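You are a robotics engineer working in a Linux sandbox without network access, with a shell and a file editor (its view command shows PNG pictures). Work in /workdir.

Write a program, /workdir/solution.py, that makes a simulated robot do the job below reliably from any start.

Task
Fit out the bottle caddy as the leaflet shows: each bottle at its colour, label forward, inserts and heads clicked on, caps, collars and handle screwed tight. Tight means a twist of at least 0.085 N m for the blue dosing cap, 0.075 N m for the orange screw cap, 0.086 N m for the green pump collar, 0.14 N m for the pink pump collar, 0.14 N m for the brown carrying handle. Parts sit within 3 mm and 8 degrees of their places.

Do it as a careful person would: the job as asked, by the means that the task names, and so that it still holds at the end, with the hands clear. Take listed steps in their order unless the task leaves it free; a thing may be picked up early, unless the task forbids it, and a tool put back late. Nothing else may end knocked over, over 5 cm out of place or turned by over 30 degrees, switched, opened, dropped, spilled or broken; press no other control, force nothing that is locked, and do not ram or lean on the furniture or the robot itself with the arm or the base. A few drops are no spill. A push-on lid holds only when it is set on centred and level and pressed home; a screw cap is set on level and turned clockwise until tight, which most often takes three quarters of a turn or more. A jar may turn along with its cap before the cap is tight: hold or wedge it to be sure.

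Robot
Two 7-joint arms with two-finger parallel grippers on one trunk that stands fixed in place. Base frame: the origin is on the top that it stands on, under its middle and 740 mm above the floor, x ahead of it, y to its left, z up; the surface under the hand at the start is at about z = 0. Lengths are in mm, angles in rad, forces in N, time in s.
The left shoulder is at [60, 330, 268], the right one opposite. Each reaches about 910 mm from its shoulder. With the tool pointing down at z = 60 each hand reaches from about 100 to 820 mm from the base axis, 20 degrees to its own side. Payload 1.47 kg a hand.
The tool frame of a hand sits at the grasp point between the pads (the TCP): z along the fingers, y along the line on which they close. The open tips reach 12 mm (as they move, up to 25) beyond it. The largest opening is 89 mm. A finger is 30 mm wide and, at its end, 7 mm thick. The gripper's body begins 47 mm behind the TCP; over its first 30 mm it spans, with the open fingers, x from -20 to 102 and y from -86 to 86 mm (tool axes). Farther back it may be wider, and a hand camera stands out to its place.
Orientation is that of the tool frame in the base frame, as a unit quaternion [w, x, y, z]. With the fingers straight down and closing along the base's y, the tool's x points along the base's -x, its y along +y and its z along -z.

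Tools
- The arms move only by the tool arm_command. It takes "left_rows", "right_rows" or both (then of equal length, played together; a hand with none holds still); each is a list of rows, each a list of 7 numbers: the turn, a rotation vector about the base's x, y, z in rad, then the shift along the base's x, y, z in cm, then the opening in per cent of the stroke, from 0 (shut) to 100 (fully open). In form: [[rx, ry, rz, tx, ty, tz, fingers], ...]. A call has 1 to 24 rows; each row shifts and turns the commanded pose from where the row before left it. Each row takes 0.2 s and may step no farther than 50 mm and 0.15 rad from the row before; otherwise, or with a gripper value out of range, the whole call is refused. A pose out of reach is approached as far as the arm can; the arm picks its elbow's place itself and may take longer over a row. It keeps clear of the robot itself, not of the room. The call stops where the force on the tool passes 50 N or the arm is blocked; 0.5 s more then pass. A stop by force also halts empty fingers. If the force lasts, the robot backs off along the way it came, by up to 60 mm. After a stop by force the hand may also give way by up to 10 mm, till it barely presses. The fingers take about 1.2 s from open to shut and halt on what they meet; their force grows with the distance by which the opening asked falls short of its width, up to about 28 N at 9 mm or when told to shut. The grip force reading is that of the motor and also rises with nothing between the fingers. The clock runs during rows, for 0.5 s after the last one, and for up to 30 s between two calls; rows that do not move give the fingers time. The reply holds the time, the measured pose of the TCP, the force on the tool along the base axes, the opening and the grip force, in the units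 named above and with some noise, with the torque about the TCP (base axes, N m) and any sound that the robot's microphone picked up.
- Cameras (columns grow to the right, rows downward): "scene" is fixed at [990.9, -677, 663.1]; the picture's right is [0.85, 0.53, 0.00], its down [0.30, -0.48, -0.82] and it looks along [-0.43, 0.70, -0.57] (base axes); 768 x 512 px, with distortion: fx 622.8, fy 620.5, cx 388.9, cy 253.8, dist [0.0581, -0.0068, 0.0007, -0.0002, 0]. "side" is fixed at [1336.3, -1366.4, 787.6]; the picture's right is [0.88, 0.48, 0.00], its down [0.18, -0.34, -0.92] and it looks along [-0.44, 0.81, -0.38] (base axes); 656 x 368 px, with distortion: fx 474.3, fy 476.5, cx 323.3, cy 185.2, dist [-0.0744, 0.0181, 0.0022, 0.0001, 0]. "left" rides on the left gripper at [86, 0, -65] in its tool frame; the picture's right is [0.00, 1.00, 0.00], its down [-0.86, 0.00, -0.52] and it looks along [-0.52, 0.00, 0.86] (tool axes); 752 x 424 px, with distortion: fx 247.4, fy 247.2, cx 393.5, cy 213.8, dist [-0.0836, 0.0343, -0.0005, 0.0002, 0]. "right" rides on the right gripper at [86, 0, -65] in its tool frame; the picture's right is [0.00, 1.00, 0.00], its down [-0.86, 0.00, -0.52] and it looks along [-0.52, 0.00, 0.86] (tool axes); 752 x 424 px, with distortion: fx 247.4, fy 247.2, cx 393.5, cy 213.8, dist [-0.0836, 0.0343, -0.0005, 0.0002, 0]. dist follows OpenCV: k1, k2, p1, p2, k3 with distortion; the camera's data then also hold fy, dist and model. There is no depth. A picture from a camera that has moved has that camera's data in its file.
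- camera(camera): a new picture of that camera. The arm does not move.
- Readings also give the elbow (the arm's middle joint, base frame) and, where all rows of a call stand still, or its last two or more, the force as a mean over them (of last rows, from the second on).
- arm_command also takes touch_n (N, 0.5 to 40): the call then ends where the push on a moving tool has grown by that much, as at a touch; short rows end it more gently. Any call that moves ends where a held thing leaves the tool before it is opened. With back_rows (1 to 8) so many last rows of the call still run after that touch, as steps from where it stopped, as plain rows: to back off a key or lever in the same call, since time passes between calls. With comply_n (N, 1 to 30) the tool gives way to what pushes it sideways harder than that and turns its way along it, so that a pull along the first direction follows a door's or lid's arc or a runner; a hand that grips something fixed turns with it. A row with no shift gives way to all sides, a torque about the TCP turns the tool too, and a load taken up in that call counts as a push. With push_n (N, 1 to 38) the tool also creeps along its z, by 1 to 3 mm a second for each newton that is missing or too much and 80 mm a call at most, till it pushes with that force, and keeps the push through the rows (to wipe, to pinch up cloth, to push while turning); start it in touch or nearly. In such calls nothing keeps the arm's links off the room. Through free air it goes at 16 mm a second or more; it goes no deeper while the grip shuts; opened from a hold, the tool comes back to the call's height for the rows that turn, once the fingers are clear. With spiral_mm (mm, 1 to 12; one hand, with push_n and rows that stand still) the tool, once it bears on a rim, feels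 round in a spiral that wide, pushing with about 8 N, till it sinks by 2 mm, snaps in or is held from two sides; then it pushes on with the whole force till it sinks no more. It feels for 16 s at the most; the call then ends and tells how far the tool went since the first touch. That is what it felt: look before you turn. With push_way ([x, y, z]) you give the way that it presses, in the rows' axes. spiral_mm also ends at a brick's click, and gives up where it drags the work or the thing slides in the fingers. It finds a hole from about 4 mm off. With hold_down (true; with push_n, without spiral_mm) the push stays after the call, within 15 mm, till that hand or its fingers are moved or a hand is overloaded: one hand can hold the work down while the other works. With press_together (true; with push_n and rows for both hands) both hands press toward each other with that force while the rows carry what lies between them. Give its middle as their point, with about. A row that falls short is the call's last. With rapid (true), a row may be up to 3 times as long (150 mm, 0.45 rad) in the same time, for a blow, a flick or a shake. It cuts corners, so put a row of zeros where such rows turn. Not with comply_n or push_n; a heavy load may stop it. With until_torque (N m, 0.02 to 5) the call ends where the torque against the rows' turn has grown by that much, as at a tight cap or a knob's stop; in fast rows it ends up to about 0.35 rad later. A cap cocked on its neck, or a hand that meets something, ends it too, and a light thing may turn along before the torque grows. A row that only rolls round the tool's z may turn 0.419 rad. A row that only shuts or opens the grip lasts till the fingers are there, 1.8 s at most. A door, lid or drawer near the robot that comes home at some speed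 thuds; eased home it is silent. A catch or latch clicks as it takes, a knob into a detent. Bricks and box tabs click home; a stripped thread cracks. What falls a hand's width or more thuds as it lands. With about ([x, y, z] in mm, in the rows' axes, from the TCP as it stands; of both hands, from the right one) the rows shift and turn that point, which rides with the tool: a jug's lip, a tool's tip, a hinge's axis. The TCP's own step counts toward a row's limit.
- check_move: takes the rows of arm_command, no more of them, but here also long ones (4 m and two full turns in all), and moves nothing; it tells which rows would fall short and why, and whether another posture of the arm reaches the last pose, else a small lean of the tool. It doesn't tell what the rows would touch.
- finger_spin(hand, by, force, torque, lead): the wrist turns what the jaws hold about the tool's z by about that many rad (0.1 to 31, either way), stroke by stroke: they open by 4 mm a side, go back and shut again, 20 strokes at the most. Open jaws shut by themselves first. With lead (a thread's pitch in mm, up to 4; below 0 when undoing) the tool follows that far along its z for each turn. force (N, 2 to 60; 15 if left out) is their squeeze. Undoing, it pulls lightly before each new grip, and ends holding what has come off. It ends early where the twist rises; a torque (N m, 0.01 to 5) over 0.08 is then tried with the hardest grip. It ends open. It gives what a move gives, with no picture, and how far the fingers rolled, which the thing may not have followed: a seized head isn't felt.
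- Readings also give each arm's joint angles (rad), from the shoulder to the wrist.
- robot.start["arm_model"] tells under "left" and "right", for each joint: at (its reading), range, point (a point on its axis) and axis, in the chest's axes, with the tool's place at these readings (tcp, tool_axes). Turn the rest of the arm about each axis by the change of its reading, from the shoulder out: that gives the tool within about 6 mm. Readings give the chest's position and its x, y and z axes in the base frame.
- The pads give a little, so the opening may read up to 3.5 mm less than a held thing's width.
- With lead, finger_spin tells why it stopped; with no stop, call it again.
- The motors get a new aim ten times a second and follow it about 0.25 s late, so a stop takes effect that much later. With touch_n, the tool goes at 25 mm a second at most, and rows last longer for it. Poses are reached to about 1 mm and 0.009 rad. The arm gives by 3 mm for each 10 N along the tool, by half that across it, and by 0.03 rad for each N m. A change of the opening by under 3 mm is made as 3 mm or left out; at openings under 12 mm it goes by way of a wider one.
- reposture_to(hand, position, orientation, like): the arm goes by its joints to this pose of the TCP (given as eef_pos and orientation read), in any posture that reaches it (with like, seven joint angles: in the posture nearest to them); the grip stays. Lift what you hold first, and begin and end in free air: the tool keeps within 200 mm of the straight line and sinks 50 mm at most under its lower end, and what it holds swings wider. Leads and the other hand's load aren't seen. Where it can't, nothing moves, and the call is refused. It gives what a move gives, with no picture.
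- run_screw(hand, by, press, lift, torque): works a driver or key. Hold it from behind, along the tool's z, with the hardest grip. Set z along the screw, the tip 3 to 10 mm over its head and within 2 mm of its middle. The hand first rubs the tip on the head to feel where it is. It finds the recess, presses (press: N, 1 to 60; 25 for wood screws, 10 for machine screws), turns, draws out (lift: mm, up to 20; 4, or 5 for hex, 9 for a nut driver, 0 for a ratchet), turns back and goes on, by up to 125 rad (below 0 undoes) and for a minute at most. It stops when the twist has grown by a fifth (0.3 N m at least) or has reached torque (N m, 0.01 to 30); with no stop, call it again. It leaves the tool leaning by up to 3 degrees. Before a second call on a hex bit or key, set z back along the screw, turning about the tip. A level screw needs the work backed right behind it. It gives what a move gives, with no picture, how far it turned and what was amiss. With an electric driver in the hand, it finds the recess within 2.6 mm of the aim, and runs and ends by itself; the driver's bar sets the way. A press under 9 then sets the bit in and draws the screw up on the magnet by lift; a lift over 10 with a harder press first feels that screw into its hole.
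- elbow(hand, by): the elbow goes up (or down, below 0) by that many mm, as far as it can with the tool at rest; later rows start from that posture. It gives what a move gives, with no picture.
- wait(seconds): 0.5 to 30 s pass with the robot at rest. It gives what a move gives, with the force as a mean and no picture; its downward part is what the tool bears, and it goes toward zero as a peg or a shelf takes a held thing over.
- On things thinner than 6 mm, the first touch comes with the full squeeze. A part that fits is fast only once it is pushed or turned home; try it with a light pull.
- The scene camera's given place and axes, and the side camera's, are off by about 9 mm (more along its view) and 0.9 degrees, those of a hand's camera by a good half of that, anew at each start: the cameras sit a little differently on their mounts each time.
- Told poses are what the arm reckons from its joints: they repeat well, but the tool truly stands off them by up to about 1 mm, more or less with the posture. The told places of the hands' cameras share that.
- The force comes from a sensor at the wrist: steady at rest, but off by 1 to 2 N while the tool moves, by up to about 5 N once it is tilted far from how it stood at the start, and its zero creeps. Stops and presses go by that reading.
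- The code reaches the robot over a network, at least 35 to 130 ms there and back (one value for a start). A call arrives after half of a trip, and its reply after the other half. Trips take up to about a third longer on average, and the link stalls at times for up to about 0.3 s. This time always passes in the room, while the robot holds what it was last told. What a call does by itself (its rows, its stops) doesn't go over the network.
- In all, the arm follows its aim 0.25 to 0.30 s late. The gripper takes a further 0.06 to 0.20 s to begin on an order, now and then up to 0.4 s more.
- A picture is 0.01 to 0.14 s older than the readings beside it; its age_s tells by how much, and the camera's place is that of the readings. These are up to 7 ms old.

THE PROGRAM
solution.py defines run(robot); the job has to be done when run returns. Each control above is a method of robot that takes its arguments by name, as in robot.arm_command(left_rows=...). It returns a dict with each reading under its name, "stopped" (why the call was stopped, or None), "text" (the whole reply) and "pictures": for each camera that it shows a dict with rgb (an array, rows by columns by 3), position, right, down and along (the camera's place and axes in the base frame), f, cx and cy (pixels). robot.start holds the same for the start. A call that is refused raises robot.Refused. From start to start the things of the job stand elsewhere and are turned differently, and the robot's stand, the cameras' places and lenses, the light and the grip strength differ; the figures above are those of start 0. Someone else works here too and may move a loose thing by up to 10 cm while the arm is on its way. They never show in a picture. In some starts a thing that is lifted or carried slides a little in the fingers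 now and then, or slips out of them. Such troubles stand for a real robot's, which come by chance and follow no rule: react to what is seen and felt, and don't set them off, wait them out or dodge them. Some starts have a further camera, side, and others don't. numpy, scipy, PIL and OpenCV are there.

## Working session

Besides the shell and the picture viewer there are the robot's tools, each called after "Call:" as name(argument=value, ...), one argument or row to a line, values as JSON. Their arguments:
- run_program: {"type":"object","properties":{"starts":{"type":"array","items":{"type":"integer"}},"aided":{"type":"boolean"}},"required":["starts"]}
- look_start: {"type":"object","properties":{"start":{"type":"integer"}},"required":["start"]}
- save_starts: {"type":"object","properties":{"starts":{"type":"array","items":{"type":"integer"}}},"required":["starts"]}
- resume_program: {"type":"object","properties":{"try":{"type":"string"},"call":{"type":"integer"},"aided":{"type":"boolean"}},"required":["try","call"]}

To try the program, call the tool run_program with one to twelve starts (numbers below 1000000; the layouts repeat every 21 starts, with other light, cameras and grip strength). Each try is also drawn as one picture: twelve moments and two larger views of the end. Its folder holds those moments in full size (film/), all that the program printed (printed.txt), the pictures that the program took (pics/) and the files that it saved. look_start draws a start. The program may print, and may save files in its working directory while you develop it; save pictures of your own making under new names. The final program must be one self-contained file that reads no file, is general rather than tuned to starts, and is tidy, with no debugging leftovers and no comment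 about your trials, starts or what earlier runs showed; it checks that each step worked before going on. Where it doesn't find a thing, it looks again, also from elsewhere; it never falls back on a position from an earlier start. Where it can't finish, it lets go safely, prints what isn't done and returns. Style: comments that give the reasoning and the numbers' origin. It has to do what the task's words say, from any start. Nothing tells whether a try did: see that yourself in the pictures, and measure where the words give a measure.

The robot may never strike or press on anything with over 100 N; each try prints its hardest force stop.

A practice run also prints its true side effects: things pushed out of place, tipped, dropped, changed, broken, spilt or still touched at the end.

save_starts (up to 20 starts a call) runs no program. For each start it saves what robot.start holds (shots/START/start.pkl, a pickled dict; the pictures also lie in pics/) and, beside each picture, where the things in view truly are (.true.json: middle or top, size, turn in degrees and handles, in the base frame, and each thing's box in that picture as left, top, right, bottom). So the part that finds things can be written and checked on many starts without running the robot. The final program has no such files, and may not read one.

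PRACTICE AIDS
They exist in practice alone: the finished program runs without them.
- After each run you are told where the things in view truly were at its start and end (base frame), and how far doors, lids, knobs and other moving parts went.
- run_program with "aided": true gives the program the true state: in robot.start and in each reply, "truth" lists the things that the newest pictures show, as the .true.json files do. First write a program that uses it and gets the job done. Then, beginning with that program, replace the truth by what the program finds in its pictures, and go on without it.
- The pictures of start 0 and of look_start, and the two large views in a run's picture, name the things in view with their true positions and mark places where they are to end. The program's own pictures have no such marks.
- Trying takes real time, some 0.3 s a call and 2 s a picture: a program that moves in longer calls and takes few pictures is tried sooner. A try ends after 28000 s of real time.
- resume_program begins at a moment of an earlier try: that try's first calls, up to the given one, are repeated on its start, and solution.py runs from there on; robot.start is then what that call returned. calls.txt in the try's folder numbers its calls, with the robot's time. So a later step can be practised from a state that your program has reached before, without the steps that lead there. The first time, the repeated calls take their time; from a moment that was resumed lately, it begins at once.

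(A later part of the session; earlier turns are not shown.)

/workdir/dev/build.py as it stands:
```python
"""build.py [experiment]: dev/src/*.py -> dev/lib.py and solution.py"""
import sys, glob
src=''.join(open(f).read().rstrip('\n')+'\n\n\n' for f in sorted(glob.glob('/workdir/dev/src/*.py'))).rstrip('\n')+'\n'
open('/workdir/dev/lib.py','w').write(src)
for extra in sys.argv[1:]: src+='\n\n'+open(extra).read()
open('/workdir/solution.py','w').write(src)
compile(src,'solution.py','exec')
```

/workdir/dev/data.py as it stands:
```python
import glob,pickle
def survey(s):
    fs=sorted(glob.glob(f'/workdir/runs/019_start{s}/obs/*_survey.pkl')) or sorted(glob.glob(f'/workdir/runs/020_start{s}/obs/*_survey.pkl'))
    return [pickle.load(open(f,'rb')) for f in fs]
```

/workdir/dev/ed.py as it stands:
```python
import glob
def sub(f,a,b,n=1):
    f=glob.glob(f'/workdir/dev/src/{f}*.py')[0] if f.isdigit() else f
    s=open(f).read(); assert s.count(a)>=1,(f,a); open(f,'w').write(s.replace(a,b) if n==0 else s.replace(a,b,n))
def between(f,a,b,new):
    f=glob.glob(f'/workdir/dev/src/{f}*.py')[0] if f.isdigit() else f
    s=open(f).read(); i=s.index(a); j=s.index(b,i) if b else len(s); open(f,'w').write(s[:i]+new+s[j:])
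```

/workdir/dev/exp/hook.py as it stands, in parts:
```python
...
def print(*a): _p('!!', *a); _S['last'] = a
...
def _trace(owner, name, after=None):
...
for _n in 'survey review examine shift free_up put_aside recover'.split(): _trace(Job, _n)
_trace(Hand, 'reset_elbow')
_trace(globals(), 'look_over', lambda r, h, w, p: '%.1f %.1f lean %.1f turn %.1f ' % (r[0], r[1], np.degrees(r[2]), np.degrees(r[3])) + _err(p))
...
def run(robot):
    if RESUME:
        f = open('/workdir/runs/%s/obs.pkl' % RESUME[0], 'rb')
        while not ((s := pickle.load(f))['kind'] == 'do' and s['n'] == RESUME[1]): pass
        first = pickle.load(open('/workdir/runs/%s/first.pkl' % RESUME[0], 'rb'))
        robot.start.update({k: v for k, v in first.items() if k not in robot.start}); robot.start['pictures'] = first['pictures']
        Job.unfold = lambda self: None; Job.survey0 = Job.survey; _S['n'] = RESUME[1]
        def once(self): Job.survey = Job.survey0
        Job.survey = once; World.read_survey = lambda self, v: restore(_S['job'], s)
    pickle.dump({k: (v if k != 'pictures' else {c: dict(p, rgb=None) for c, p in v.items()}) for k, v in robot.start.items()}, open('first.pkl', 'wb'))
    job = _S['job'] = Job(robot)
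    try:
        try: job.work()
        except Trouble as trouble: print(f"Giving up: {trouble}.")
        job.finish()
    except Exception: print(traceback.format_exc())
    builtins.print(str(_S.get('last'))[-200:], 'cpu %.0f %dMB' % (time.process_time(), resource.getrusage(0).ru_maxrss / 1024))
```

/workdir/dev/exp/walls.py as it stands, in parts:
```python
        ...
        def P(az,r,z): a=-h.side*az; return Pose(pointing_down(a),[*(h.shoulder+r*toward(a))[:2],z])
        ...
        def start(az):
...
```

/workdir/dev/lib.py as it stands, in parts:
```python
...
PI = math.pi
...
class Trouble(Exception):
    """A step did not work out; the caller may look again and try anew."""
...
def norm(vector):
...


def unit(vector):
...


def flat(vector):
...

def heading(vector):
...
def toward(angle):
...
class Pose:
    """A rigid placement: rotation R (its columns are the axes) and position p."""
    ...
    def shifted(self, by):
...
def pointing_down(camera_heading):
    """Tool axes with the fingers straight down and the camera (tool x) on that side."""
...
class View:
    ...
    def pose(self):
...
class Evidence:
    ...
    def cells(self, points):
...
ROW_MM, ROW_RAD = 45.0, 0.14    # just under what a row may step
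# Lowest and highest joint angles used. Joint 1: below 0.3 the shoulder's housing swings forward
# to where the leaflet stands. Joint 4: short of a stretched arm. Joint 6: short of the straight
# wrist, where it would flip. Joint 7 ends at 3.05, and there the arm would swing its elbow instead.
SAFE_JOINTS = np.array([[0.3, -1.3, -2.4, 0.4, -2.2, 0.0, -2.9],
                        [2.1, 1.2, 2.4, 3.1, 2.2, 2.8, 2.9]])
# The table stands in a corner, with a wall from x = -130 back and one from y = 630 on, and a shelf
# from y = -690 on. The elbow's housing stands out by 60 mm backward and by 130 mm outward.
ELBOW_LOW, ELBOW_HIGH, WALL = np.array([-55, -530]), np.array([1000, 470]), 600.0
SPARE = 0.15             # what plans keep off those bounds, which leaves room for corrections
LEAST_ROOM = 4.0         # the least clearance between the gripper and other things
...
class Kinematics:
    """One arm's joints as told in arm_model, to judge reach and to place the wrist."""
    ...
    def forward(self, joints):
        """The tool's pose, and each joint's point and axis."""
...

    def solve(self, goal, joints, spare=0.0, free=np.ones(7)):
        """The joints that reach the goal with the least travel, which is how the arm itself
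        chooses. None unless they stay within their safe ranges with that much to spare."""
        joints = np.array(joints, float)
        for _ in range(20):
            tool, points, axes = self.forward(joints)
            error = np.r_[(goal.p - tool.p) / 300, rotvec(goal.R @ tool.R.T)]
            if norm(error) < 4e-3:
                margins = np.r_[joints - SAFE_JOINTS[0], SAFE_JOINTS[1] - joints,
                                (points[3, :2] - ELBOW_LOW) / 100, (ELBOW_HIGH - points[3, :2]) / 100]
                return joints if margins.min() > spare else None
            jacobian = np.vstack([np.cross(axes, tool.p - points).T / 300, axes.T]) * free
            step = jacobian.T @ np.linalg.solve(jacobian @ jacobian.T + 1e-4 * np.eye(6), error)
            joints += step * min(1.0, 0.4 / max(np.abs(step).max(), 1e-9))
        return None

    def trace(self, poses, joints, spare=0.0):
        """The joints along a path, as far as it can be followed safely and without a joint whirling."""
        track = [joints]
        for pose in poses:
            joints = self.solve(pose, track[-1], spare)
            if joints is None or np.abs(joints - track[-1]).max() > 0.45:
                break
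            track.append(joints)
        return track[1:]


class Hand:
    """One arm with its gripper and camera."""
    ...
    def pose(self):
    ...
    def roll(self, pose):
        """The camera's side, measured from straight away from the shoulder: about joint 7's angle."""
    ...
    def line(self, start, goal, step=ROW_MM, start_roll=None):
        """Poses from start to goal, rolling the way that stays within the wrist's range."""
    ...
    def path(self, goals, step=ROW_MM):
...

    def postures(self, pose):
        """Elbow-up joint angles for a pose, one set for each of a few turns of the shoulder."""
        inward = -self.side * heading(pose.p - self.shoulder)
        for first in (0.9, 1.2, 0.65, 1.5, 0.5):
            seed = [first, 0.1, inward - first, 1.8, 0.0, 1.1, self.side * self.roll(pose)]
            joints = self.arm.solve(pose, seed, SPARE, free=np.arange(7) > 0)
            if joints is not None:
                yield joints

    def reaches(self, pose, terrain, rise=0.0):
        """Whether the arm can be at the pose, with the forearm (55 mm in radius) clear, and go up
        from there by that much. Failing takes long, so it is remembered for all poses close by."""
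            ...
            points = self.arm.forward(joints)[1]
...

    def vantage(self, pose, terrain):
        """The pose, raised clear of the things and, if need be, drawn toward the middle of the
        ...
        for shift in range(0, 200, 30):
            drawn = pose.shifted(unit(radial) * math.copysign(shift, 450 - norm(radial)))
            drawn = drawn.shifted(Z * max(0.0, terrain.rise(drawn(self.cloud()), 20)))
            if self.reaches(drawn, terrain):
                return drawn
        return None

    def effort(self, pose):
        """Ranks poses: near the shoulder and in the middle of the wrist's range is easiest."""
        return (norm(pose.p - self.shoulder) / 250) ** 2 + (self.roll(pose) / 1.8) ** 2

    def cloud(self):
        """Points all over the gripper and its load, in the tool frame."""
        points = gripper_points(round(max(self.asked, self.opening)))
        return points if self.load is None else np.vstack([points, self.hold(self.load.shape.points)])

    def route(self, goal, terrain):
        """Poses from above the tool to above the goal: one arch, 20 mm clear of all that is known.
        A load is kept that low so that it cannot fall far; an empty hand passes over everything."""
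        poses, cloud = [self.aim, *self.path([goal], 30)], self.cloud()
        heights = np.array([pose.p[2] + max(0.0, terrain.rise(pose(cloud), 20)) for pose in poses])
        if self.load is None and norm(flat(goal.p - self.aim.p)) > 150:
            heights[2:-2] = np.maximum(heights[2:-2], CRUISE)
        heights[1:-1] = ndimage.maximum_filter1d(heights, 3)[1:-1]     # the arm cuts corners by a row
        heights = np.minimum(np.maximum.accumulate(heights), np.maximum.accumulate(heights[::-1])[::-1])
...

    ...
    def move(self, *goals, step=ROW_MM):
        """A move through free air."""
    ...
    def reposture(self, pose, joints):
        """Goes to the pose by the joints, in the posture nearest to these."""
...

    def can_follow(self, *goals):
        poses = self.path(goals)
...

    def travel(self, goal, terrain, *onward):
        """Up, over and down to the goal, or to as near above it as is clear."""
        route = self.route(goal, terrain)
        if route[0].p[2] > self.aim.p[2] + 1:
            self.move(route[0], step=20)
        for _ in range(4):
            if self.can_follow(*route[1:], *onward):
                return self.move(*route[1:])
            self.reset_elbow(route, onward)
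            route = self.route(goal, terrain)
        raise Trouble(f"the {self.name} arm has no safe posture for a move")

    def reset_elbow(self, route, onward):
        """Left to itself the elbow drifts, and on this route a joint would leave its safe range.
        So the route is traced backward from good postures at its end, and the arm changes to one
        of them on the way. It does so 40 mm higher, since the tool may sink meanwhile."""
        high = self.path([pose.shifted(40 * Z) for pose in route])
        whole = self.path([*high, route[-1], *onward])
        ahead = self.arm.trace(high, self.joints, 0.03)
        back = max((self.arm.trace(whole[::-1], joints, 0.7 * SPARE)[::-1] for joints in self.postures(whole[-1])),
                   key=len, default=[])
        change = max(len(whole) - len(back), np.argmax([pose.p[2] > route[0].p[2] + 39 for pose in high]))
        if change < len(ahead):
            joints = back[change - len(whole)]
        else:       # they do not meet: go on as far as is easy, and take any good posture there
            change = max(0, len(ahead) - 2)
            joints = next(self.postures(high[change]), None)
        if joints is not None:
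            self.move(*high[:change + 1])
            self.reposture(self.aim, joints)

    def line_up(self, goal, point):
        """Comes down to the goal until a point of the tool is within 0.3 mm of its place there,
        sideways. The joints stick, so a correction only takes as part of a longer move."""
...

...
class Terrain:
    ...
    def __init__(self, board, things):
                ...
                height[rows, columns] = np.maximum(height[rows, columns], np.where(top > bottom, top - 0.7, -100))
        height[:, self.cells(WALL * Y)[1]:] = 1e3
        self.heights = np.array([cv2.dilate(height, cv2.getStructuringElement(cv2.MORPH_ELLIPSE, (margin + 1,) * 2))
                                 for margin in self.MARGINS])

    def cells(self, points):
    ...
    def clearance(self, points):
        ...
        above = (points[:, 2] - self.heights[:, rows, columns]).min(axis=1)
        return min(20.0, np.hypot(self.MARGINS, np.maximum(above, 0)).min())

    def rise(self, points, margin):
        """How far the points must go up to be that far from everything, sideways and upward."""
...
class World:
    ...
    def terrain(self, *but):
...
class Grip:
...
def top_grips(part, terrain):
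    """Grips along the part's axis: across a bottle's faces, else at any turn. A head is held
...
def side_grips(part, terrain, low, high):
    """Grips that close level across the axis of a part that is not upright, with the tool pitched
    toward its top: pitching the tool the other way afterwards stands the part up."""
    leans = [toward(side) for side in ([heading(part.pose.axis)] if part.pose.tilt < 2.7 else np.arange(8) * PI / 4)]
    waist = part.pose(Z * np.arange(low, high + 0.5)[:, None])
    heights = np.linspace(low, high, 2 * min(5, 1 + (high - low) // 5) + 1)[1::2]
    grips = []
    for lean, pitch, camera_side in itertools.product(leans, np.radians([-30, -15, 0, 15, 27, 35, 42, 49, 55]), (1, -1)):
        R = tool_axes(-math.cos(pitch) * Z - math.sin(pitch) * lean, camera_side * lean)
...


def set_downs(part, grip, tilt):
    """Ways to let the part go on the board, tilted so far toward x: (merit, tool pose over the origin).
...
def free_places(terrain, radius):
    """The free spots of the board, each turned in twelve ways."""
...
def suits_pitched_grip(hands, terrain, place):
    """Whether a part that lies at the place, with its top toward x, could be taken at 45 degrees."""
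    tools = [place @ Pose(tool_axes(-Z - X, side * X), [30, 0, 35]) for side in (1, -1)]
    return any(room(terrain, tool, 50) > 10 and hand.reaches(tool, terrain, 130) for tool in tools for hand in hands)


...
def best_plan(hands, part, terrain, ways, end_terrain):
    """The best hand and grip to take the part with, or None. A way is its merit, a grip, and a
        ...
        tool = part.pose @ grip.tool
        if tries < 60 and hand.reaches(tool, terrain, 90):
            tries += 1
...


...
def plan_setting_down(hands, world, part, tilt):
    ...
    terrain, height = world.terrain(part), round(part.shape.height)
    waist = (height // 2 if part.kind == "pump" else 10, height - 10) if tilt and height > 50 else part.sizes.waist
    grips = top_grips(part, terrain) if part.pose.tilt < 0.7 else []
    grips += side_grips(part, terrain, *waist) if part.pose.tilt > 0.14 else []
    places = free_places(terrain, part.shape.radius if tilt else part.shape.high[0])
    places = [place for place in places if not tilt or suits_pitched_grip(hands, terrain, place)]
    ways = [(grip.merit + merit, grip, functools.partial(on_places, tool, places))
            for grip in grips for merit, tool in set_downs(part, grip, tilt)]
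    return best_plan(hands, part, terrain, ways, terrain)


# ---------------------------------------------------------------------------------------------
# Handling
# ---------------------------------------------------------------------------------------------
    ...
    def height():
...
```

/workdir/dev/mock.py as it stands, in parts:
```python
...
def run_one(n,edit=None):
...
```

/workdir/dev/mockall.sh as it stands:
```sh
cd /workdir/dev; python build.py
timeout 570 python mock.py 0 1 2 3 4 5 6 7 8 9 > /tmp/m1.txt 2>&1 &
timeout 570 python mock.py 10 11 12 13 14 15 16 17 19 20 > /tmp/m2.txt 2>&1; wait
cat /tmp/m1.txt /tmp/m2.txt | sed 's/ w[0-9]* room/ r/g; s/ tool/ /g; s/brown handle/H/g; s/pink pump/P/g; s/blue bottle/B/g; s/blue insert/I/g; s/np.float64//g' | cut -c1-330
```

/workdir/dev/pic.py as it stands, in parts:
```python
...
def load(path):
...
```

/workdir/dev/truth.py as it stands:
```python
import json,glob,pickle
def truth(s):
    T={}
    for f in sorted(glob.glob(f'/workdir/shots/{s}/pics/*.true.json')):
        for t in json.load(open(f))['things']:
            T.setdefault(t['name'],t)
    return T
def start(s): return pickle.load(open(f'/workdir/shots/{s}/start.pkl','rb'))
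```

```bash
cd /workdir/dev
python - <<'EOF'
from ed import *
between('30','# The table stands in a corner','SPARE = 0.15','''# The table stands in a corner: the arm would meet the back wall with its elbow at x = -120, the
# left wall (y = 630) with it at y = 510, and the shelf on the right 60 mm farther out than that.
ELBOW_LOW, ELBOW_HIGH, WALL = np.array([-95, -530]), np.array([1000, 470]), 600.0
''')
sub('30','below 0.3 the','below 0.2 the'); sub('30','[[0.3, -1.3','[[0.2, -1.3'); sub('30','(0.9, 1.2, 0.65, 1.5, 0.5)','(0.9, 0.6, 1.2, 1.5, 0.4)')
EOF
bash mockall.sh
```

```text
0 t1575 cpu34 21 244 1180 j1 0.21 j7 2.79  B t90 r 35>55 r20; I t29 r 0>23 r20; P t84 l 49>35 r15; H t82 l 42>40 r20
B: the B did not come to rest where it can be gripped
B: the B did not come to rest where it can be gripped
FAIL Trouble('the B could not be fitted')
1 t485 cpu11 16 100 419 j1 0.23 j7 2.60  
2 t1547 cpu40 14 235 1153 j1 0.20 j7 2.74 {('pink head', 'P'): (1.7)} P t83 l 55>28 r16; H t85 l 27>58 r14
H: the left arm has no safe posture for a move
3 t1643 cpu38 24 264 1261 j1 0.20 j7 2.77  B t90 l 0>0 r14; B t90 r 55>35 r20; I t39 r 15>12 r20; P t83 l 27>56 r10; H t90 l 0>0 r14; H t90 l 49>41 r20
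4 t1447 cpu29 14 226 1103 j1 0.16 j7 2.77  B t90 r 35>55 r20; P t85 l 49>36 r11
5 t1450 cpu38 12 230 1106 j1 0.21 j7 2.75  P t83 l 55>28 r19; green collar t27 r 15>42 r20; H t88 l 49>39 r7
6 t1412 cpu27 16 216 1070 j1 0.21 j7 2.75  P t84 l 49>35 r18; H t83 r 27>56 r15
7 t1512 cpu30 15 240 1160 j1 0.23 j7 2.77  I t25 r 0>19 r20; P t83 l 27>56 r20; green head t91 l 27>40 r20; H t84 r 55>29 r20
8 t1454 cpu33 14 226 1101 j1 0.22 j7 2.74  P t84 l 27>57 r20; H t91 l 0>0 r20; H t91 l 55>36 r14
B: the right arm has no safe posture for a move
B: the right arm has no safe posture for a move
FAIL Trouble('the B could not be fitted')
9 t139 cpu2 14 22 100 j1 0.23 j7 2.36  
10 t1520 cpu31 13 244 1162 j1 0.20 j7 2.75  B t91 l 42>49 r10; I t41 r 15>50 r20; P t84 l 27>57 r20; H t85 l 35>50 r12
P: no way was found to grip the P
P: no way was found to grip the P
FAIL Trouble('the P could not be fitted')
11 t678 cpu28 8 129 562 j1 0.21 j7 2.73  
12 t1502 cpu29 15 240 1161 j1 0.21 j7 2.75  I t66 l 0>36 r20; P t84 l 27>57 r20; pink head t26 l 0>26 r20; H t87 r 55>32 r14
13 t1703 cpu42 22 274 1308 j1 0.17 j7 2.77  orange bottle t90 r 0>0 r20; orange bottle t90 r 35>55 r20; I t25 r 0>13 r20; P t91 l 0>0 r20; P t91 r 35>56 r20; H t91 l 0>0 r20; H t91 l 55>36 r20
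green collar: no way was found to grip the green collar
green collar: no way was found to grip the green collar
FAIL Trouble('the green collar could not be fitted')
14 t906 cpu79 10 169 739 j1 0.21 j7 2.70  I t30 r 0>18 r20; P t83 l 27>56 r20
missing P
15 t1437 cpu29 11 230 1100 j1 0.23 j7 2.89  B t90 r 49>41 r20; I t35 r 0>11 r10; H t84 l 42>42 r14
16 t1410 cpu32 11 226 1087 j1 0.23 j7 2.74  P t84 l 49>35 r6; H t88 l 15>15 r20; H t88 l 55>33 r20
17 t1603 cpu33 25 254 1233 j1 0.22 j7 2.86  B t90 r 55>35 r20; I t26 r 0>14 r20; P t84 l 27>57 r20; green head t89 l 55>16 r20; H t91 l 35>56 r14
B: the right arm has no safe posture for a move
B: the right arm has no safe posture for a move
FAIL Trouble('the B could not be fitted')
19 t257 cpu4 8 51 214 j1 0.23 j7 2.85  
P: the left arm has no safe posture for a move
H: the left arm has no safe posture for a move
20 t1700 cpu44 27 268 1302 j1 0.23 j7 2.75  B t90 r 15>15 r20; B t90 l 55>35 r20; I t35 l 15>38 r20; P t85 l 35>50 r15; H t91 l 0>0 r20; H t91 l 49>42 r20
```

```bash
cd /workdir/dev; cat > a_.py <<'EOF'
import mock
from mock import *
st=pickle.load(open(f'/workdir/shots/11/start.pkl','rb')); K=Kinematics(st,'left'); a=np.array(st['left_joint angles']); b=np.array([0.9,-0.93,-1,2.19,-0.74,1.58,0.65])
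for f in (.85,.88,.9): print(K.forward(a+f*(b-a))[0].p,(a+f*(b-a))[[0,6]])
ot=lib.Hand.travel
def tr(self,goal,terrain,*on):
    try: ot(self,goal,terrain,*on)
    except Trouble:
        r=self.route(goal,terrain); P=self.path([*r[1:],*on]); t=self.arm.trace(P,self.joints); J=self.arm.solve(P[len(t)],t[-1] if t else self.joints,-9)
        print('  from',self.aim.p,self.aim.axis,self.joints,'to',r[-1].p,goal.axis,'fails at',len(t),len(P),P[len(t)].p,J,J is not None and self.arm.forward(J)[1][3],[f.name for f in traceback.extract_stack()[-4:-1]]); raise
lib.Hand.travel=tr
for n in (9,19,3,20): run_one(n)
mock.V=True; run_one(1)
EOF
python a_.py 2>&1 | cut -c1-420 | grep -v "^ *File\|^    "
```

```text
[393.6  479.53 306.61] [0.87 0.15]
[390.91 488.04 301.62] [0.87 0.25]
[389.08 493.58 298.1 ] [0.88 0.32]
  from [ 335.37 -444.17  365.  ] [ 0.  0. -1.] [ 0.53 -0.78 -0.56  2.16 -0.39  1.67 -0.29] to [ 307.08 -472.28  132.17] [-0. -0. -1.] fails at 2 9 [ 324.76 -454.71  306.79] [ 0.49 -0.86 -0.62  2.35 -0.45  1.55 -0.3 ] [ -96.65 -447.56  492.35] ['pick2', 'pick', 'look_from']
blue bottle: the right arm has no safe posture for a move
  from [ 335.37 -444.17  365.  ] [ 0.  0. -1.] [ 0.53 -0.78 -0.56  2.16 -0.39  1.67 -0.29] to [ 307.08 -472.28  132.17] [-0. -0. -1.] fails at 2 9 [ 324.76 -454.71  306.79] [ 0.49 -0.86 -0.62  2.35 -0.45  1.55 -0.3 ] [ -96.65 -447.56  492.35] ['pick2', 'pick', 'look_from']
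blue bottle: the right arm has no safe posture for a move
FAIL Trouble('the blue bottle could not be fitted')
9 t139 cpu2 14 22 100 j1 0.23 j7 2.36  
  from [ 301.29 -445.43   86.98] [ 0. -0. -1.] [ 0.53 -0.85 -1.11  2.86 -0.92  1.    1.48] to [ 301.29 -445.43   86.98] [-0. -0. -1.] fails at 1 12 [ 301.29 -445.43   86.98] [ 0.57 -0.9  -1.14  2.85 -0.96  1.04  1.24] [ -95.87 -485.4   468.38] ['examine', 'look_round', 'look_from']
blue bottle: the right arm has no safe posture for a move
  from [ 301.29 -445.43   86.98] [ 0. -0. -1.] [ 0.53 -0.85 -1.11  2.86 -0.92  1.    1.48] to [ 416.75 -108.99  230.  ] [-0. -0. -1.] fails at 0 15 [ 304.25 -436.8   126.32] [ 0.52 -0.93 -0.95  2.82 -0.81  1.14  1.48] [-107.71 -475.14  466.5 ] ['review', 'look_round', 'look_from']
blue bottle: the right arm has no safe posture for a move
FAIL Trouble('the blue bottle could not be fitted')
19 t257 cpu4 8 51 214 j1 0.23 j7 2.85  
  from [593.06 326.2  207.01] [-0.57  0.33 -0.75] [ 0.3   0.98 -0.42  0.72 -0.02  2.11 -0.58] to [566.58 341.49 203.42] [-0. -0. -1.] fails at 11 15 [571.87 338.43 207.71] [ 0.18  0.26 -0.19  1.76 -0.03  1.25 -2.  ] [184.45 317.26 538.03] ['examine', 'look_round', 'look_from']
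brown handle: the left arm has no safe posture for a move
3 t1643 cpu44 24 264 1261 j1 0.20 j7 2.77  blue bottle t90 l tool0>0 w44 room14; blue bottle t90 r tool55>35 w45 room20; blue insert t39 r tool15>12 w30 room20; pink pump t83 l tool27>56 w34 room10; brown handle t90 l tool0>0 w16 room14; brown handle t90 l tool49>41 w16 room20
  from [414.65 160.64 343.02] [ 0.72 -0.07 -0.69] [ 0.7  -0.81 -0.11  2.67 -0.75  0.66  1.07] to [410.95 150.71 236.11] [ 0.77 -0.04 -0.64] fails at 9 11 [410.95 150.71 164.44] [ 0.17 -0.42  0.32  2.8  -1.85  0.24  2.22] [-15.26 326.43 556.11] ['install', 'place', 'look_over_tool']
pink pump: the left arm has no safe posture for a move
  from [596.45 334.35 206.29] [-0.58  0.33 -0.75] [ 0.29  1.03 -0.46  0.65 -0.    2.14 -0.61] to [569.82 349.73 203.42] [-0. -0. -1.] fails at 12 15 [573.37 347.68 207.44] [ 0.18  0.23 -0.21  1.8  -0.    1.19 -2.15] [177.21 319.93 541.62] ['examine', 'look_round', 'look_from']
brown handle: the left arm has no safe posture for a move
20 t1700 cpu45 27 268 1302 j1 0.23 j7 2.75  blue bottle t90 r tool15>15 w45 room20; blue bottle t90 l tool55>35 w45 room20; blue insert t35 l tool15>38 w30 room20; pink pump t85 l tool35>50 w34 room15; brown handle t91 l tool0>0 w22 room20; brown handle t91 l tool49>42 w16 room20
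Traceback (most recent call last):
lib.Trouble: the blue bottle could not be fitted
blue bottle: the blue bottle did not come to rest where it can be gripped
blue bottle: the blue bottle did not come to rest where it can be gripped
FAIL Trouble('the blue bottle could not be fitted')
1 t485 cpu11 16 100 419 j1 0.23 j7 2.60  pink bottle t0 r tool0>0 w44 room20; pink bottle t0 r tool0>0 w44 room20; pink bottle t0 r tool0>0 w44 room20; pink bottle t0 r tool0>0 w44 room20; pink bottle t0 r tool0>0 w44 room20; pink bottle t0 r tool0>0 w44 room20; pink bottle t0 r tool0>0 w44 room20; pink bottle t0 r tool0>0 w44 room20
```

```bash
cd /workdir/dev; cat > a_.py <<'EOF'
from off import *
class L: pass
st=pickle.load(open(f'/workdir/shots/11/start.pkl','rb')); l=L(); l.robot=L(); l.robot.start=st; l.readings=st
for name in('right','left'):
  h=Hand(l,name)
  for az in (-0.5,-0.25,0,0.3,0.6):
    out=[]
    for z in (30,60,110,160,205,260,320):
        ok=[r for r in range(170,720,10) if next(h.postures(Pose(pointing_down(-h.side*az),[*(h.shoulder+r*toward(-h.side*az))[:2],z])),None) is not None]
        out.append('%d:%s'%(z,(ok[0],ok[-1]) if ok else None))
    print(name,az,*out)
EOF
python a_.py
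```

```text
right -0.5 30:(250, 560) 60:(260, 570) 110:(290, 580) 160:(300, 590) 205:(300, 580) 260:(330, 580) 320:(320, 560)
right -0.25 30:(260, 620) 60:(250, 630) 110:(260, 640) 160:(280, 640) 205:(290, 640) 260:(300, 630) 320:(290, 610)
right 0 30:(260, 670) 60:(250, 670) 110:(240, 680) 160:(260, 680) 205:(270, 680) 260:(270, 660) 320:(260, 640)
right 0.3 30:(260, 690) 60:(260, 700) 110:(240, 700) 160:(240, 700) 205:(240, 690) 260:(240, 670) 320:(220, 640)
right 0.6 30:(260, 690) 60:(250, 700) 110:(240, 700) 160:(220, 700) 205:(210, 690) 260:(210, 670) 320:(190, 650)
left -0.5 30:(250, 560) 60:(260, 570) 110:(290, 580) 160:(300, 590) 205:(300, 580) 260:(330, 580) 320:(320, 560)
left -0.25 30:(260, 620) 60:(260, 630) 110:(260, 640) 160:(280, 640) 205:(290, 640) 260:(300, 630) 320:(300, 610)
left 0 30:(260, 670) 60:(270, 670) 110:(250, 680) 160:(270, 680) 205:(270, 680) 260:(270, 660) 320:(270, 640)
left 0.3 30:(260, 690) 60:(270, 700) 110:(250, 700) 160:(250, 700) 205:(260, 690) 260:(260, 670) 320:(260, 640)
left 0.6 30:(260, 690) 60:(270, 700) 110:(250, 700) 160:(250, 700) 205:(260, 690) 260:(260, 670) 320:(260, 650)
```

```bash
cd /workdir/dev; python - <<'EOF'
from ed import *
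sub('30','''            if self.reaches(drawn, terrain):
                return drawn''','''            if self.reaches(drawn, terrain, 100):
                return drawn''')
between('30','    def effort(','    def cloud(','''    def effort(self, pose):
        """Ranks poses: it is easiest with the wrist (250 mm up the tool) 430 mm from the shoulder,
        rolled to the middle of its range, and not straightened by fingers that point outward."""
        reach = flat(pose(-250 * Z) - self.shoulder)
        return ((norm(reach) - 430) / 110) ** 2 + (self.roll(pose) / 1.8) ** 2 + 10 * max(0.0, unit(reach) @ pose.axis) ** 2

''')
sub('30','''        poses, cloud = [self.aim, *self.path([goal], 30)], self.cloud()
''','''        poses, cloud = [self.aim, *self.path([goal], 30)], self.cloud()
        radial = [flat(pose.p - self.shoulder) for pose in poses]      # it swings round the shoulder
        poses = [pose.shifted(unit(way) * radius - way) for pose, way, radius in
                 zip(poses, radial, np.linspace(norm(radial[0]), norm(radial[-1]), len(poses)))]
''')
between('30','    def travel(','    def line_up(','''    def travel(self, goal, terrain, *onward):
        """Up, over and down to the goal, or to as near above it as is clear."""
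        route = self.route(goal, terrain)
        if route[0].p[2] > self.aim.p[2] + 1:
            self.move(route[0], step=20)
        for attempt in range(5):
            if self.can_follow(*route[1:], *onward):
                return self.move(*route[1:])
            self.swing_to(route, onward, terrain, attempt)
            route = self.route(goal, terrain)
        raise Trouble(f"the {self.name} arm has no safe posture for a move")

    def swing_to(self, route, onward, terrain, skip):
        """Left to itself the elbow drifts, and on this route a joint would leave its safe range. So
        the arm goes by its joints, from as far along as need be and high enough to be clear, into a
        posture from which the rest works. It does not land exactly: skip passes over those tried."""
        for lift in (20, 60, 100, 150):
            raised = [pose.shifted(lift * Z) for pose in route]
            way_in = self.path(raised)
            way_out = [pose for a, b in itertools.pairwise([*onward[::-1], route[-1], raised[-1]]) for pose in self.line(a, b)]
            ahead = self.arm.trace(way_in, self.joints, 0.02)
            tracks = [self.arm.trace(way_out, joints) for joints in self.postures([route[-1], *onward][-1])]
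            tracks = sorted((track for track in tracks if len(track) == len(way_out)),
                            key=lambda track: -min(map(self.arm.margin, track)))
            for k in range(math.ceil(lift / ROW_MM) - 1, len(ahead), 3) if tracks else ():
                joints = tracks[skip % len(tracks)][-1]
                between = np.linspace(ahead[k], joints, 25)
                if all(self.arm.margin(state) > -0.05 and terrain.rise(self.arm.forward(state)[0](self.cloud()), 20) < -10
                       for state in between):
                    self.move(*way_in[:k + 1])
                    return self.reposture(raised[-1], joints)

''')
between('30','                margins = np.r_','            jacobian =','''                return joints if self.margin(joints, points[3]) > spare else None
''')
sub('30','''    def solve(self, goal''','''    def margin(self, joints, elbow=None):
        """How far the arm is from its nearest bound; 100 mm of the elbow count as a radian."""
        elbow = (self.forward(joints)[1][3] if elbow is None else elbow)[:2]
        return np.r_[joints - SAFE_JOINTS[0], SAFE_JOINTS[1] - joints, (elbow - ELBOW_LOW) / 100, (ELBOW_HIGH - elbow) / 100].min()

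    def solve(self, goal''')
between('45','    """Grips that close level across','    waist = part.pose','''    """Grips that close level across the part, between two heights on it, with the tool pitched.
    If it is pitched toward the top of a lying part, pitching the other way stands the part up."""
    if 0.14 < part.pose.tilt < 2.7:
        sides, pitches = [heading(part.pose.axis)], [-30, -15, 0, 15, 27, 35, 42, 49, 55]
    else:
        sides = heading(part.pose.R[:, 0]) + np.arange(0, 2 * PI, PI / 2 if part.kind == "bottle" else PI / 4)
        pitches = [20, 35] if part.pose.tilt < 1 else [35, 49]
''')
sub('45','itertools.product(leans, np.radians([-30, -15, 0, 15, 27, 35, 42, 49, 55]), (1, -1))','itertools.product(map(toward, sides), np.radians(pitches), (1, -1))')
between('45','    grips = top_grips(part, terrain) if part.pose.tilt < 0.7 else []',None,'''    places = free_places(terrain, part.shape.radius if tilt else part.shape.high[0])
    places = [place for place in places if not tilt or suits_pitched_grip(hands, terrain, place)]

    def best(grips):
        return best_plan(hands, part, terrain, [(grip.merit + merit, grip, functools.partial(on_places, tool, places))
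                                                for grip in grips for merit, tool in set_downs(part, grip, tilt)], terrain)

    return (best(top_grips(part, terrain)) if part.pose.tilt < 0.7 else None) or best(side_grips(part, terrain, *waist))
''')
sub('45','''    waist = (height // 2 if part.kind == "pump" else 10, height - 10) if tilt and height > 50 else part.sizes.waist
''','''    waist = (height // 2 if part.kind == "pump" else 10, height - 10) if tilt and height > 50 else part.sizes.waist
    if part.pose.tilt <= 0.14:
        waist = round(part.sizes.tips), min(height, round(part.sizes.tips) + 20)
''')
sub('45','hand.reaches(tool, terrain, 90)','hand.reaches(tool, terrain, 130)')
sub('exp/hook.py',"_trace(Hand, 'reset_elbow')","_trace(Hand, 'swing_to')")
EOF
bash mockall.sh
```

```text
0 t1520 cpu36 11 244 1158 j1 0.23 j7 2.75  B t90 r 35>55 r20; I t29 r 0>23 r20; P t84 l 49>35 r15; H t82 l 27>55 r20
1 t1492 cpu38 8 246 1163 j1 0.27 j7 2.74  P t84 l 0>0 r20; P t84 r 49>35 r20; H t90 l 0>0 r14; H t90 l 35>55 r20
2 t1473 cpu36 13 226 1107 j1 0.22 j7 2.75  P t83 l 55>28 r16; H t85 r 49>36 r14
FAIL AssertionError(('unreachable', array([548.72, 372.4 , 706.64])))
3 t1331 cpu35 15 249 1104 j1 0.22 j7 2.77  B t90 l 15>15 r14; B t90 r 42>48 r20; I t39 r 15>42 r20; P t83 l 27>56 r10; H t90 l 0>0 r14; H t90 l 35>55 r20
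4 t1421 cpu29 13 226 1107 j1 0.24 j7 2.75  B t90 r 35>55 r20; P t85 l 49>36 r11
pink head: the left arm has no safe posture for a move
green head: the left arm has no safe posture for a move
green head: the left arm has no safe posture for a move
FAIL Trouble('the green head could not be fitted')
5 t1086 cpu29 11 200 889 j1 0.20 j7 2.75  P t83 l 55>28 r19; green collar t27 r 15>42 r20
6 t1366 cpu27 10 216 1048 j1 0.22 j7 2.75  P t84 l 27>57 r20; H t83 l 42>41 r14
orange cap: the right arm has no safe posture for a move
orange cap: the right arm has no safe posture for a move
FAIL Trouble('the orange cap could not be fitted')
7 t629 cpu12 7 119 529 j1 0.27 j7 2.77  I t25 r 15>28 r20
8 t1431 cpu31 10 226 1096 j1 0.24 j7 2.82  P t84 l 27>57 r20; H t91 l 15>15 r20; H t91 r 55>36 r20
P: no way was found to grip the P
P: no way was found to grip the P
FAIL Trouble('the P could not be fitted')
9 t653 cpu41 7 129 557 j1 0.24 j7 2.73  
orange cap: the right arm has no safe posture for a move
orange cap: the right arm has no safe posture for a move
FAIL Trouble('the orange cap could not be fitted')
10 t712 cpu14 12 133 594 j1 0.22 j7 2.88  B t91 l 42>49 r10; I t41 r 15>50 r20
orange cap: the right arm has no safe posture for a move
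orange cap: the right arm has no safe posture for a move
FAIL Trouble('the orange cap could not be fitted')
11 t557 cpu9 6 105 473 j1 0.25 j7 2.75  
green pump: the right arm has no safe posture for a move
12 t1475 cpu31 11 244 1157 j1 0.27 j7 2.75  I t66 l 0>36 r20; P t84 l 27>57 r20; pink head t26 l 0>26 r20; H t87 r 55>32 r14
13 t1654 cpu47 16 274 1295 j1 0.23 j7 2.83  orange bottle t90 r 0>0 r20; orange bottle t90 r 35>55 r20; I t25 r 15>28 r20; P t91 l 0>0 r20; P t91 l 35>56 r20; H t91 l 15>15 r20; H t91 l 55>36 r20
orange cap: the right arm has no safe posture for a move
P: the left arm has no safe posture for a move
green collar: no way was found to grip the green collar
green collar: no way was found to grip the green collar
FAIL Trouble('the green collar could not be fitted')
14 t1016 cpu87 14 202 869 j1 0.22 j7 2.75  I t30 r 15>33 r20; P t83 l 27>56 r20
missing P
I: the right arm has no safe posture for a move
I: the right arm has no safe posture for a move
FAIL Trouble('the I could not be fitted')
15 t469 cpu11 9 101 414 j1 0.23 j7 2.75  B t90 r 55>35 r20; I t35 r 0>11 r10
16 t1399 cpu30 13 226 1090 j1 0.26 j7 2.75  P t84 l 49>35 r6; H t88 l 0>0 r20; H t88 l 55>33 r20
B: the right arm has no safe posture for a move
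B: the right arm has no safe posture for a move
FAIL Trouble('the B could not be fitted')
17 t279 cpu6 6 60 238 j1 0.27 j7 2.89  B t90 r 55>35 r20
B: the right arm has no safe posture for a move
B: the right arm has no safe posture for a move
FAIL Trouble('the B could not be fitted')
19 t246 cpu4 6 52 213 j1 0.27 j7 2.22  
blue cap: the right arm has no safe posture for a move
blue cap: the right arm has no safe posture for a move
FAIL Trouble('the blue cap could not be fitted')
20 t644 cpu18 12 129 560 j1 0.23 j7 2.73  B t90 r 30>30 r20; B t90 r 49>41 r20; I t35 l 15>38 r20
```

```bash
cd /workdir/dev; python - <<'EOF'
from ed import *
sub('40','''        height[:, self.cells(WALL * Y)[1]:] = 1e3
''','')
sub('40','return min(20.0, np.hypot(','return min(20.0, WALL - points[:, 1].max(), np.hypot(')
sub('30','''            drawn = pose.shifted(unit(radial) * math.copysign(shift, 450 - norm(radial)))
            drawn = drawn.shifted(Z * max(0.0, terrain.rise(drawn(self.cloud()), 20)))
''','''            drawn = self.cleared(pose.shifted(unit(radial) * math.copysign(shift, 450 - norm(radial))), terrain)
''')
sub('30','''    def vantage(''','''    def cleared(self, pose, terrain):
        """The pose drawn off the wall, and raised until hand and load are 20 mm clear of everything."""
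        pose = pose.shifted(Y * min(0.0, WALL - pose(self.cloud())[:, 1].max()))
        return pose.shifted(Z * max(0.0, terrain.rise(pose(self.cloud()), 20)))

    def vantage(''')
between('30','        poses, cloud = [self.aim, *self.path([goal], 30)]','        if self.load is None and norm','''        poses = [self.aim, *self.path([goal], 30)]
        radial = [flat(pose.p - self.shoulder) for pose in poses]      # it swings round the shoulder
        poses = [self.cleared(pose.shifted(unit(way) * radius - way), terrain) for pose, way, radius in
                 zip(poses, radial, np.linspace(norm(radial[0]), norm(radial[-1]), len(poses)))]
        heights = np.array([pose.p[2] for pose in poses])
''')
sub('30','''terrain.rise(self.arm.forward(state)[0](self.cloud()), 20) < -10
                       for state in between):''','''norm(self.cleared(tool, terrain).p - tool.p) < 5
                       for state in between for tool in self.arm.forward(state)[:1]):''')
EOF
python build.py; cat > a_.py <<'EOF'
import mock
from mock import *
ot=lib.Hand.travel
def tr(self,goal,terrain,*on):
    try: ot(self,goal,terrain,*on)
    except Trouble:
        r=self.route(goal,terrain); P=self.path([*r[1:],*on]); t=self.arm.trace(P,self.joints); J=self.arm.solve(P[len(t)],t[-1] if t else self.joints,-9)
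        print('  from',self.aim.p,self.aim.axis,self.joints,'to',r[-1].p,goal.axis,'roll %.2f'%self.roll(goal),'fails at',len(t),len(P),P[len(t)].p,J,J is not None and self.arm.forward(J)[1][3],[f.name for f in traceback.extract_stack()[-4:-1]],len(list(self.postures([r[-1],*on][-1])))); raise SystemExit
lib.Hand.travel=tr
for n in map(int,sys.argv[1:]):
    try: run_one(n)
    except SystemExit: pass
EOF
python a_.py 7 11 15 17 19 20 5 12 2>&1 | cut -c1-420 | grep -v "^ *File\|^    "
```

```text
  from [424.48 -20.69 174.46] [ 0. -0. -1.] [ 2.01  0.43 -1.42  2.08  0.49  1.05  0.34] to [354.48 -20.64 130.7 ] [-0. -0. -1.] roll -0.81 fails at 0 4 [401.56 -20.3  174.46] [ 2.16  0.4  -1.53  2.14  0.47  1.03  0.39] [  38.82 -205.1   537.4 ] ['fasten', 'look_over', 'look_from'] 5
  from [425.66 -20.56 174.46] [ 0.  0. -1.] [ 2.01  0.46 -1.44  2.07  0.53  1.07  0.31] to [355.66 -20.72 130.7 ] [-0. -0. -1.] roll -0.81 fails at 0 4 [402.74 -20.24 174.46] [ 2.16  0.44 -1.54  2.14  0.51  1.05  0.35] [  34.27 -196.62  533.  ] ['fasten', 'look_over', 'look_from'] 5
missing pink pump
  from [ 487.64 -254.01  205.  ] [-0.  0. -1.] [ 2.07  0.25 -1.96  2.2   0.27  1.05 -0.29] to [ 419.96 -271.86   52.71] [-0. -0. -1.] roll 0.10 fails at 0 7 [ 476.36 -256.98  205.  ] [ 2.12  0.31 -2.02  2.24  0.32  1.06 -0.34] [  64.59 -246.92  553.73] ['pick2', 'pick', 'look_from'] 5
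  from [ 384.26 -478.14   72.18] [-0. -0. -1.] [ 0.56 -0.14 -1.01  2.64 -0.22  0.59 -1.39] to [ 401.67 -442.48   89.11] [ 0.36  0.74 -0.57] roll 1.44 fails at 7 8 [ 401.67 -442.48   44.54] [ 1.17 -0.75 -2.    2.5   0.32  0.72 -2.22] [  18.71 -547.32  467.32] ['pick2', 'pick', 'look_over_tool'] 0
  from [ 328.36 -458.37   86.98] [-0.  0. -1.] [ 1.9   0.48 -2.26  2.8   0.55  0.73 -1.21] to [ 355.43 -471.31   86.74] [-0. -0. -1.] roll 2.40 fails at 6 12 [ 344.15 -465.92   86.98] [ 2.01  0.34 -2.41  2.76  0.37  0.67 -2.01] [  65.53 -259.49  557.01] ['examine', 'look_round', 'look_from'] 2
  from [424.21 -89.99 176.86] [ 0. -0. -1.] [ 2.38  0.21 -1.83  2.25  0.25  0.96  1.06] to [484.21 -90.01 133.7 ] [-0. -0. -1.] roll -0.52 fails at 0 5 [436.36 -89.9  176.86] [ 2.3   0.1  -1.75  2.21  0.12  0.95  1.01] [  85.41 -281.02  560.62] ['fasten', 'look_over', 'look_from'] 5
  from [471.05 213.33  60.  ] [-0. -0. -1.] [ 1.38  0.35 -1.09  2.38  0.51  0.66 -0.37] to [363.73  85.56 157.86] [-0.  0. -1.] roll 0.16 fails at 2 8 [446.45 174.38 149.86] [ 2.13  0.35 -1.8   2.35  0.43  0.92 -0.28] [ 56.06 227.71 547.47] ['install', 'place', 'look_from'] 5
  from [349.15 -15.37 130.7 ] [ 0.  0. -1.] [ 2.08 -0.01 -1.25  2.35 -0.01  0.8   0.8 ] to [ 410. -450.  280.] [-0. -0. -1.] roll 0.33 fails at 0 17 [355.8  -24.3  167.85] [ 2.11 -0.25 -1.26  2.3  -0.29  0.94  0.99] [ 131.65 -352.67  555.95] ['install', 'use', 'park'] 4
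```

```bash
cd /workdir/dev; python - <<'EOF'
from ed import *
sub('30','''[[0.2, -1.3, -2.4, 0.4, -2.2, 0.0, -2.9],
                        [2.1, 1.2, 2.4, 3.1, 2.2, 2.8, 2.9]]''','''[[0.2, -1.3, -2.9, 0.4, -2.4, 0.0, -2.9],
                        [2.8, 1.2, 2.9, 3.1, 2.4, 2.8, 2.9]]''')
between('30','    def postures(','    def reaches(','''    def postures(self, pose, spare=SPARE):
        """Elbow-up joint angles for a pose, for a few turns of the shoulder, the least twisted first."""
        inward = -self.side * heading(pose.p - self.shoulder)
        for first in max(inward, 0.6) + np.array([0, 0.3, -0.2, 0.6, 0.9]):
            seed = [first, 0.1, inward - first, 1.8, 0.0, 1.1, self.side * self.roll(pose)]
            joints = self.arm.solve(pose, seed, spare, free=np.arange(7) > 0)
            if joints is not None:
                yield joints

''')
sub('30','''        track = [joints]
''','''        track, spare = [joints], min(spare, self.margin(joints) - 0.02)
''')
between('30','    def can_follow(','    def swing_to(','''    def can_follow(self, *goals, twisted=True):
        """Whether rows can take the arm safely through the goals, if need be into a twisted posture."""
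        poses = self.path(goals)
        track = self.arm.trace(poses, self.joints)
        return len(track) == len(poses) and (twisted or abs(track[-1][2]) < 1.5)

    def travel(self, goal, terrain, *onward):
        """Up, over and down to the goal, or to as near above it as is clear."""
        route = self.route(goal, terrain)
        if route[0].p[2] > self.aim.p[2] + 1:
            self.move(route[0], step=20)
        for attempt in range(5):
            if self.can_follow(*route[1:], *onward, twisted=attempt > 0):
                return self.move(*route[1:])
            self.swing_to(route, onward, terrain, attempt)
            route = self.route(goal, terrain)
        raise Trouble(f"the {self.name} arm has no safe posture for a move")

''')
sub('30','self.postures([route[-1], *onward][-1])]','self.postures([route[-1], *onward][-1], 0.03)]')
sub('30','key=lambda track: -min(map(self.arm.margin, track)))','key=lambda track: -min(0.2, *map(self.arm.margin, track)))')
sub('30','ahead = self.arm.trace(way_in, self.joints, 0.02)','ahead = self.arm.trace(way_in, self.joints, -0.05)')
EOF
bash mockall.sh
```

```text
0 t1527 cpu35 15 244 1170 j1 0.22 j7 2.76  B t90 r 35>55 r20; I t29 r 0>23 r20; P t84 l 49>35 r15; H t82 l 27>55 r20
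1 t1496 cpu35 12 246 1180 j1 0.22 j7 2.74  P t84 l 0>0 r20; P t84 r 49>35 r20; H t90 l 0>0 r14; H t90 l 35>55 r20
2 t1472 cpu34 14 225 1110 j1 0.24 j7 2.76  P t83 l 55>28 r16; H t85 r 49>36 r14
3 t1591 cpu39 21 264 1256 j1 0.21 j7 2.75  B t90 l 15>15 r14; B t90 r 42>48 r20; I t39 r 15>42 r20; P t83 l 27>56 r10; H t90 l 0>0 r14; H t90 l 35>55 r20
4 t1415 cpu28 16 226 1104 j1 0.19 j7 2.74  B t90 r 35>55 r20; P t85 l 49>36 r11
5 t1432 cpu36 19 230 1120 j1 0.25 j7 2.75  P t83 l 55>28 r19; green collar t27 r 15>42 r20; H t88 l 55>33 r4
6 t1361 cpu26 12 216 1052 j1 0.25 j7 2.75  P t84 l 27>57 r20; H t83 l 42>41 r14
7 t1473 cpu29 17 240 1155 j1 0.20 j7 2.75  I t25 r 15>28 r20; P t83 l 27>56 r20; green head t91 l 35>32 r20; H t84 r 55>29 r20
8 t1427 cpu30 11 226 1102 j1 0.27 j7 2.77  P t84 l 27>57 r20; H t91 l 15>15 r20; H t91 r 55>36 r20
P: no way was found to grip the P
P: no way was found to grip the P
FAIL Trouble('the P could not be fitted')
9 t654 cpu41 10 129 565 j1 0.24 j7 2.68  
10 t1505 cpu31 19 244 1182 j1 0.19 j7 2.74  B t91 l 42>49 r10; I t41 r 15>50 r20; P t84 l 35>49 r20; H t85 r 35>50 r12
P: no way was found to grip the P
P: no way was found to grip the P
FAIL Trouble('the P could not be fitted')
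11 t660 cpu47 7 129 559 j1 0.31 j7 2.73  
12 t1475 cpu31 12 240 1157 j1 0.21 j7 2.75  I t66 l 0>36 r20; P t84 l 27>57 r20; pink head t26 l 0>26 r20; H t87 r 55>32 r14
13 t1655 cpu45 19 274 1303 j1 0.22 j7 2.75  orange bottle t90 r 0>0 r20; orange bottle t90 r 35>55 r20; I t25 r 15>28 r20; P t91 l 0>0 r20; P t91 l 35>56 r20; H t91 l 15>15 r20; H t91 l 55>36 r20
green collar: no way was found to grip the green collar
green collar: no way was found to grip the green collar
FAIL Trouble('the green collar could not be fitted')
14 t931 cpu81 13 179 785 j1 0.20 j7 2.75  I t30 r 15>33 r20; P t83 l 27>56 r20
missing P
15 t1406 cpu28 16 230 1110 j1 0.26 j7 2.73  B t90 r 55>35 r20; I t35 r 0>11 r10; H t84 l 27>57 r17
16 t1390 cpu29 12 226 1090 j1 0.23 j7 2.76  P t84 l 49>35 r6; H t88 l 0>0 r20; H t88 l 35>53 r20
17 t1537 cpu32 18 254 1216 j1 0.23 j7 2.75  B t90 r 55>35 r20; I t26 r 15>29 r20; P t84 l 27>57 r20; green head t89 l 55>16 r20; H t91 l 35>56 r14
19 t1508 cpu37 13 250 1186 j1 0.18 j7 2.85  B t91 r 15>15 r20; B t91 r 42>49 r20; P t84 l 27>57 r18; H t91 l 0>0 r14; H t91 l 42>49 r20
20 t1590 cpu39 20 264 1262 j1 0.22 j7 2.73  B t90 r 30>30 r20; B t90 r 49>41 r20; I t35 l 15>38 r20; P t85 l 35>50 r15; H t91 l 0>0 r20; H t91 l 35>56 r20
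```

```bash
cd /workdir/dev; sed -i "s/builtins.print(str(_S.get('last'))\[-200:\]/builtins.print(str(_S.get('last'))[-90:]/" exp/hook.py; python build.py exp/hook.py
```

```text
(no output)
```

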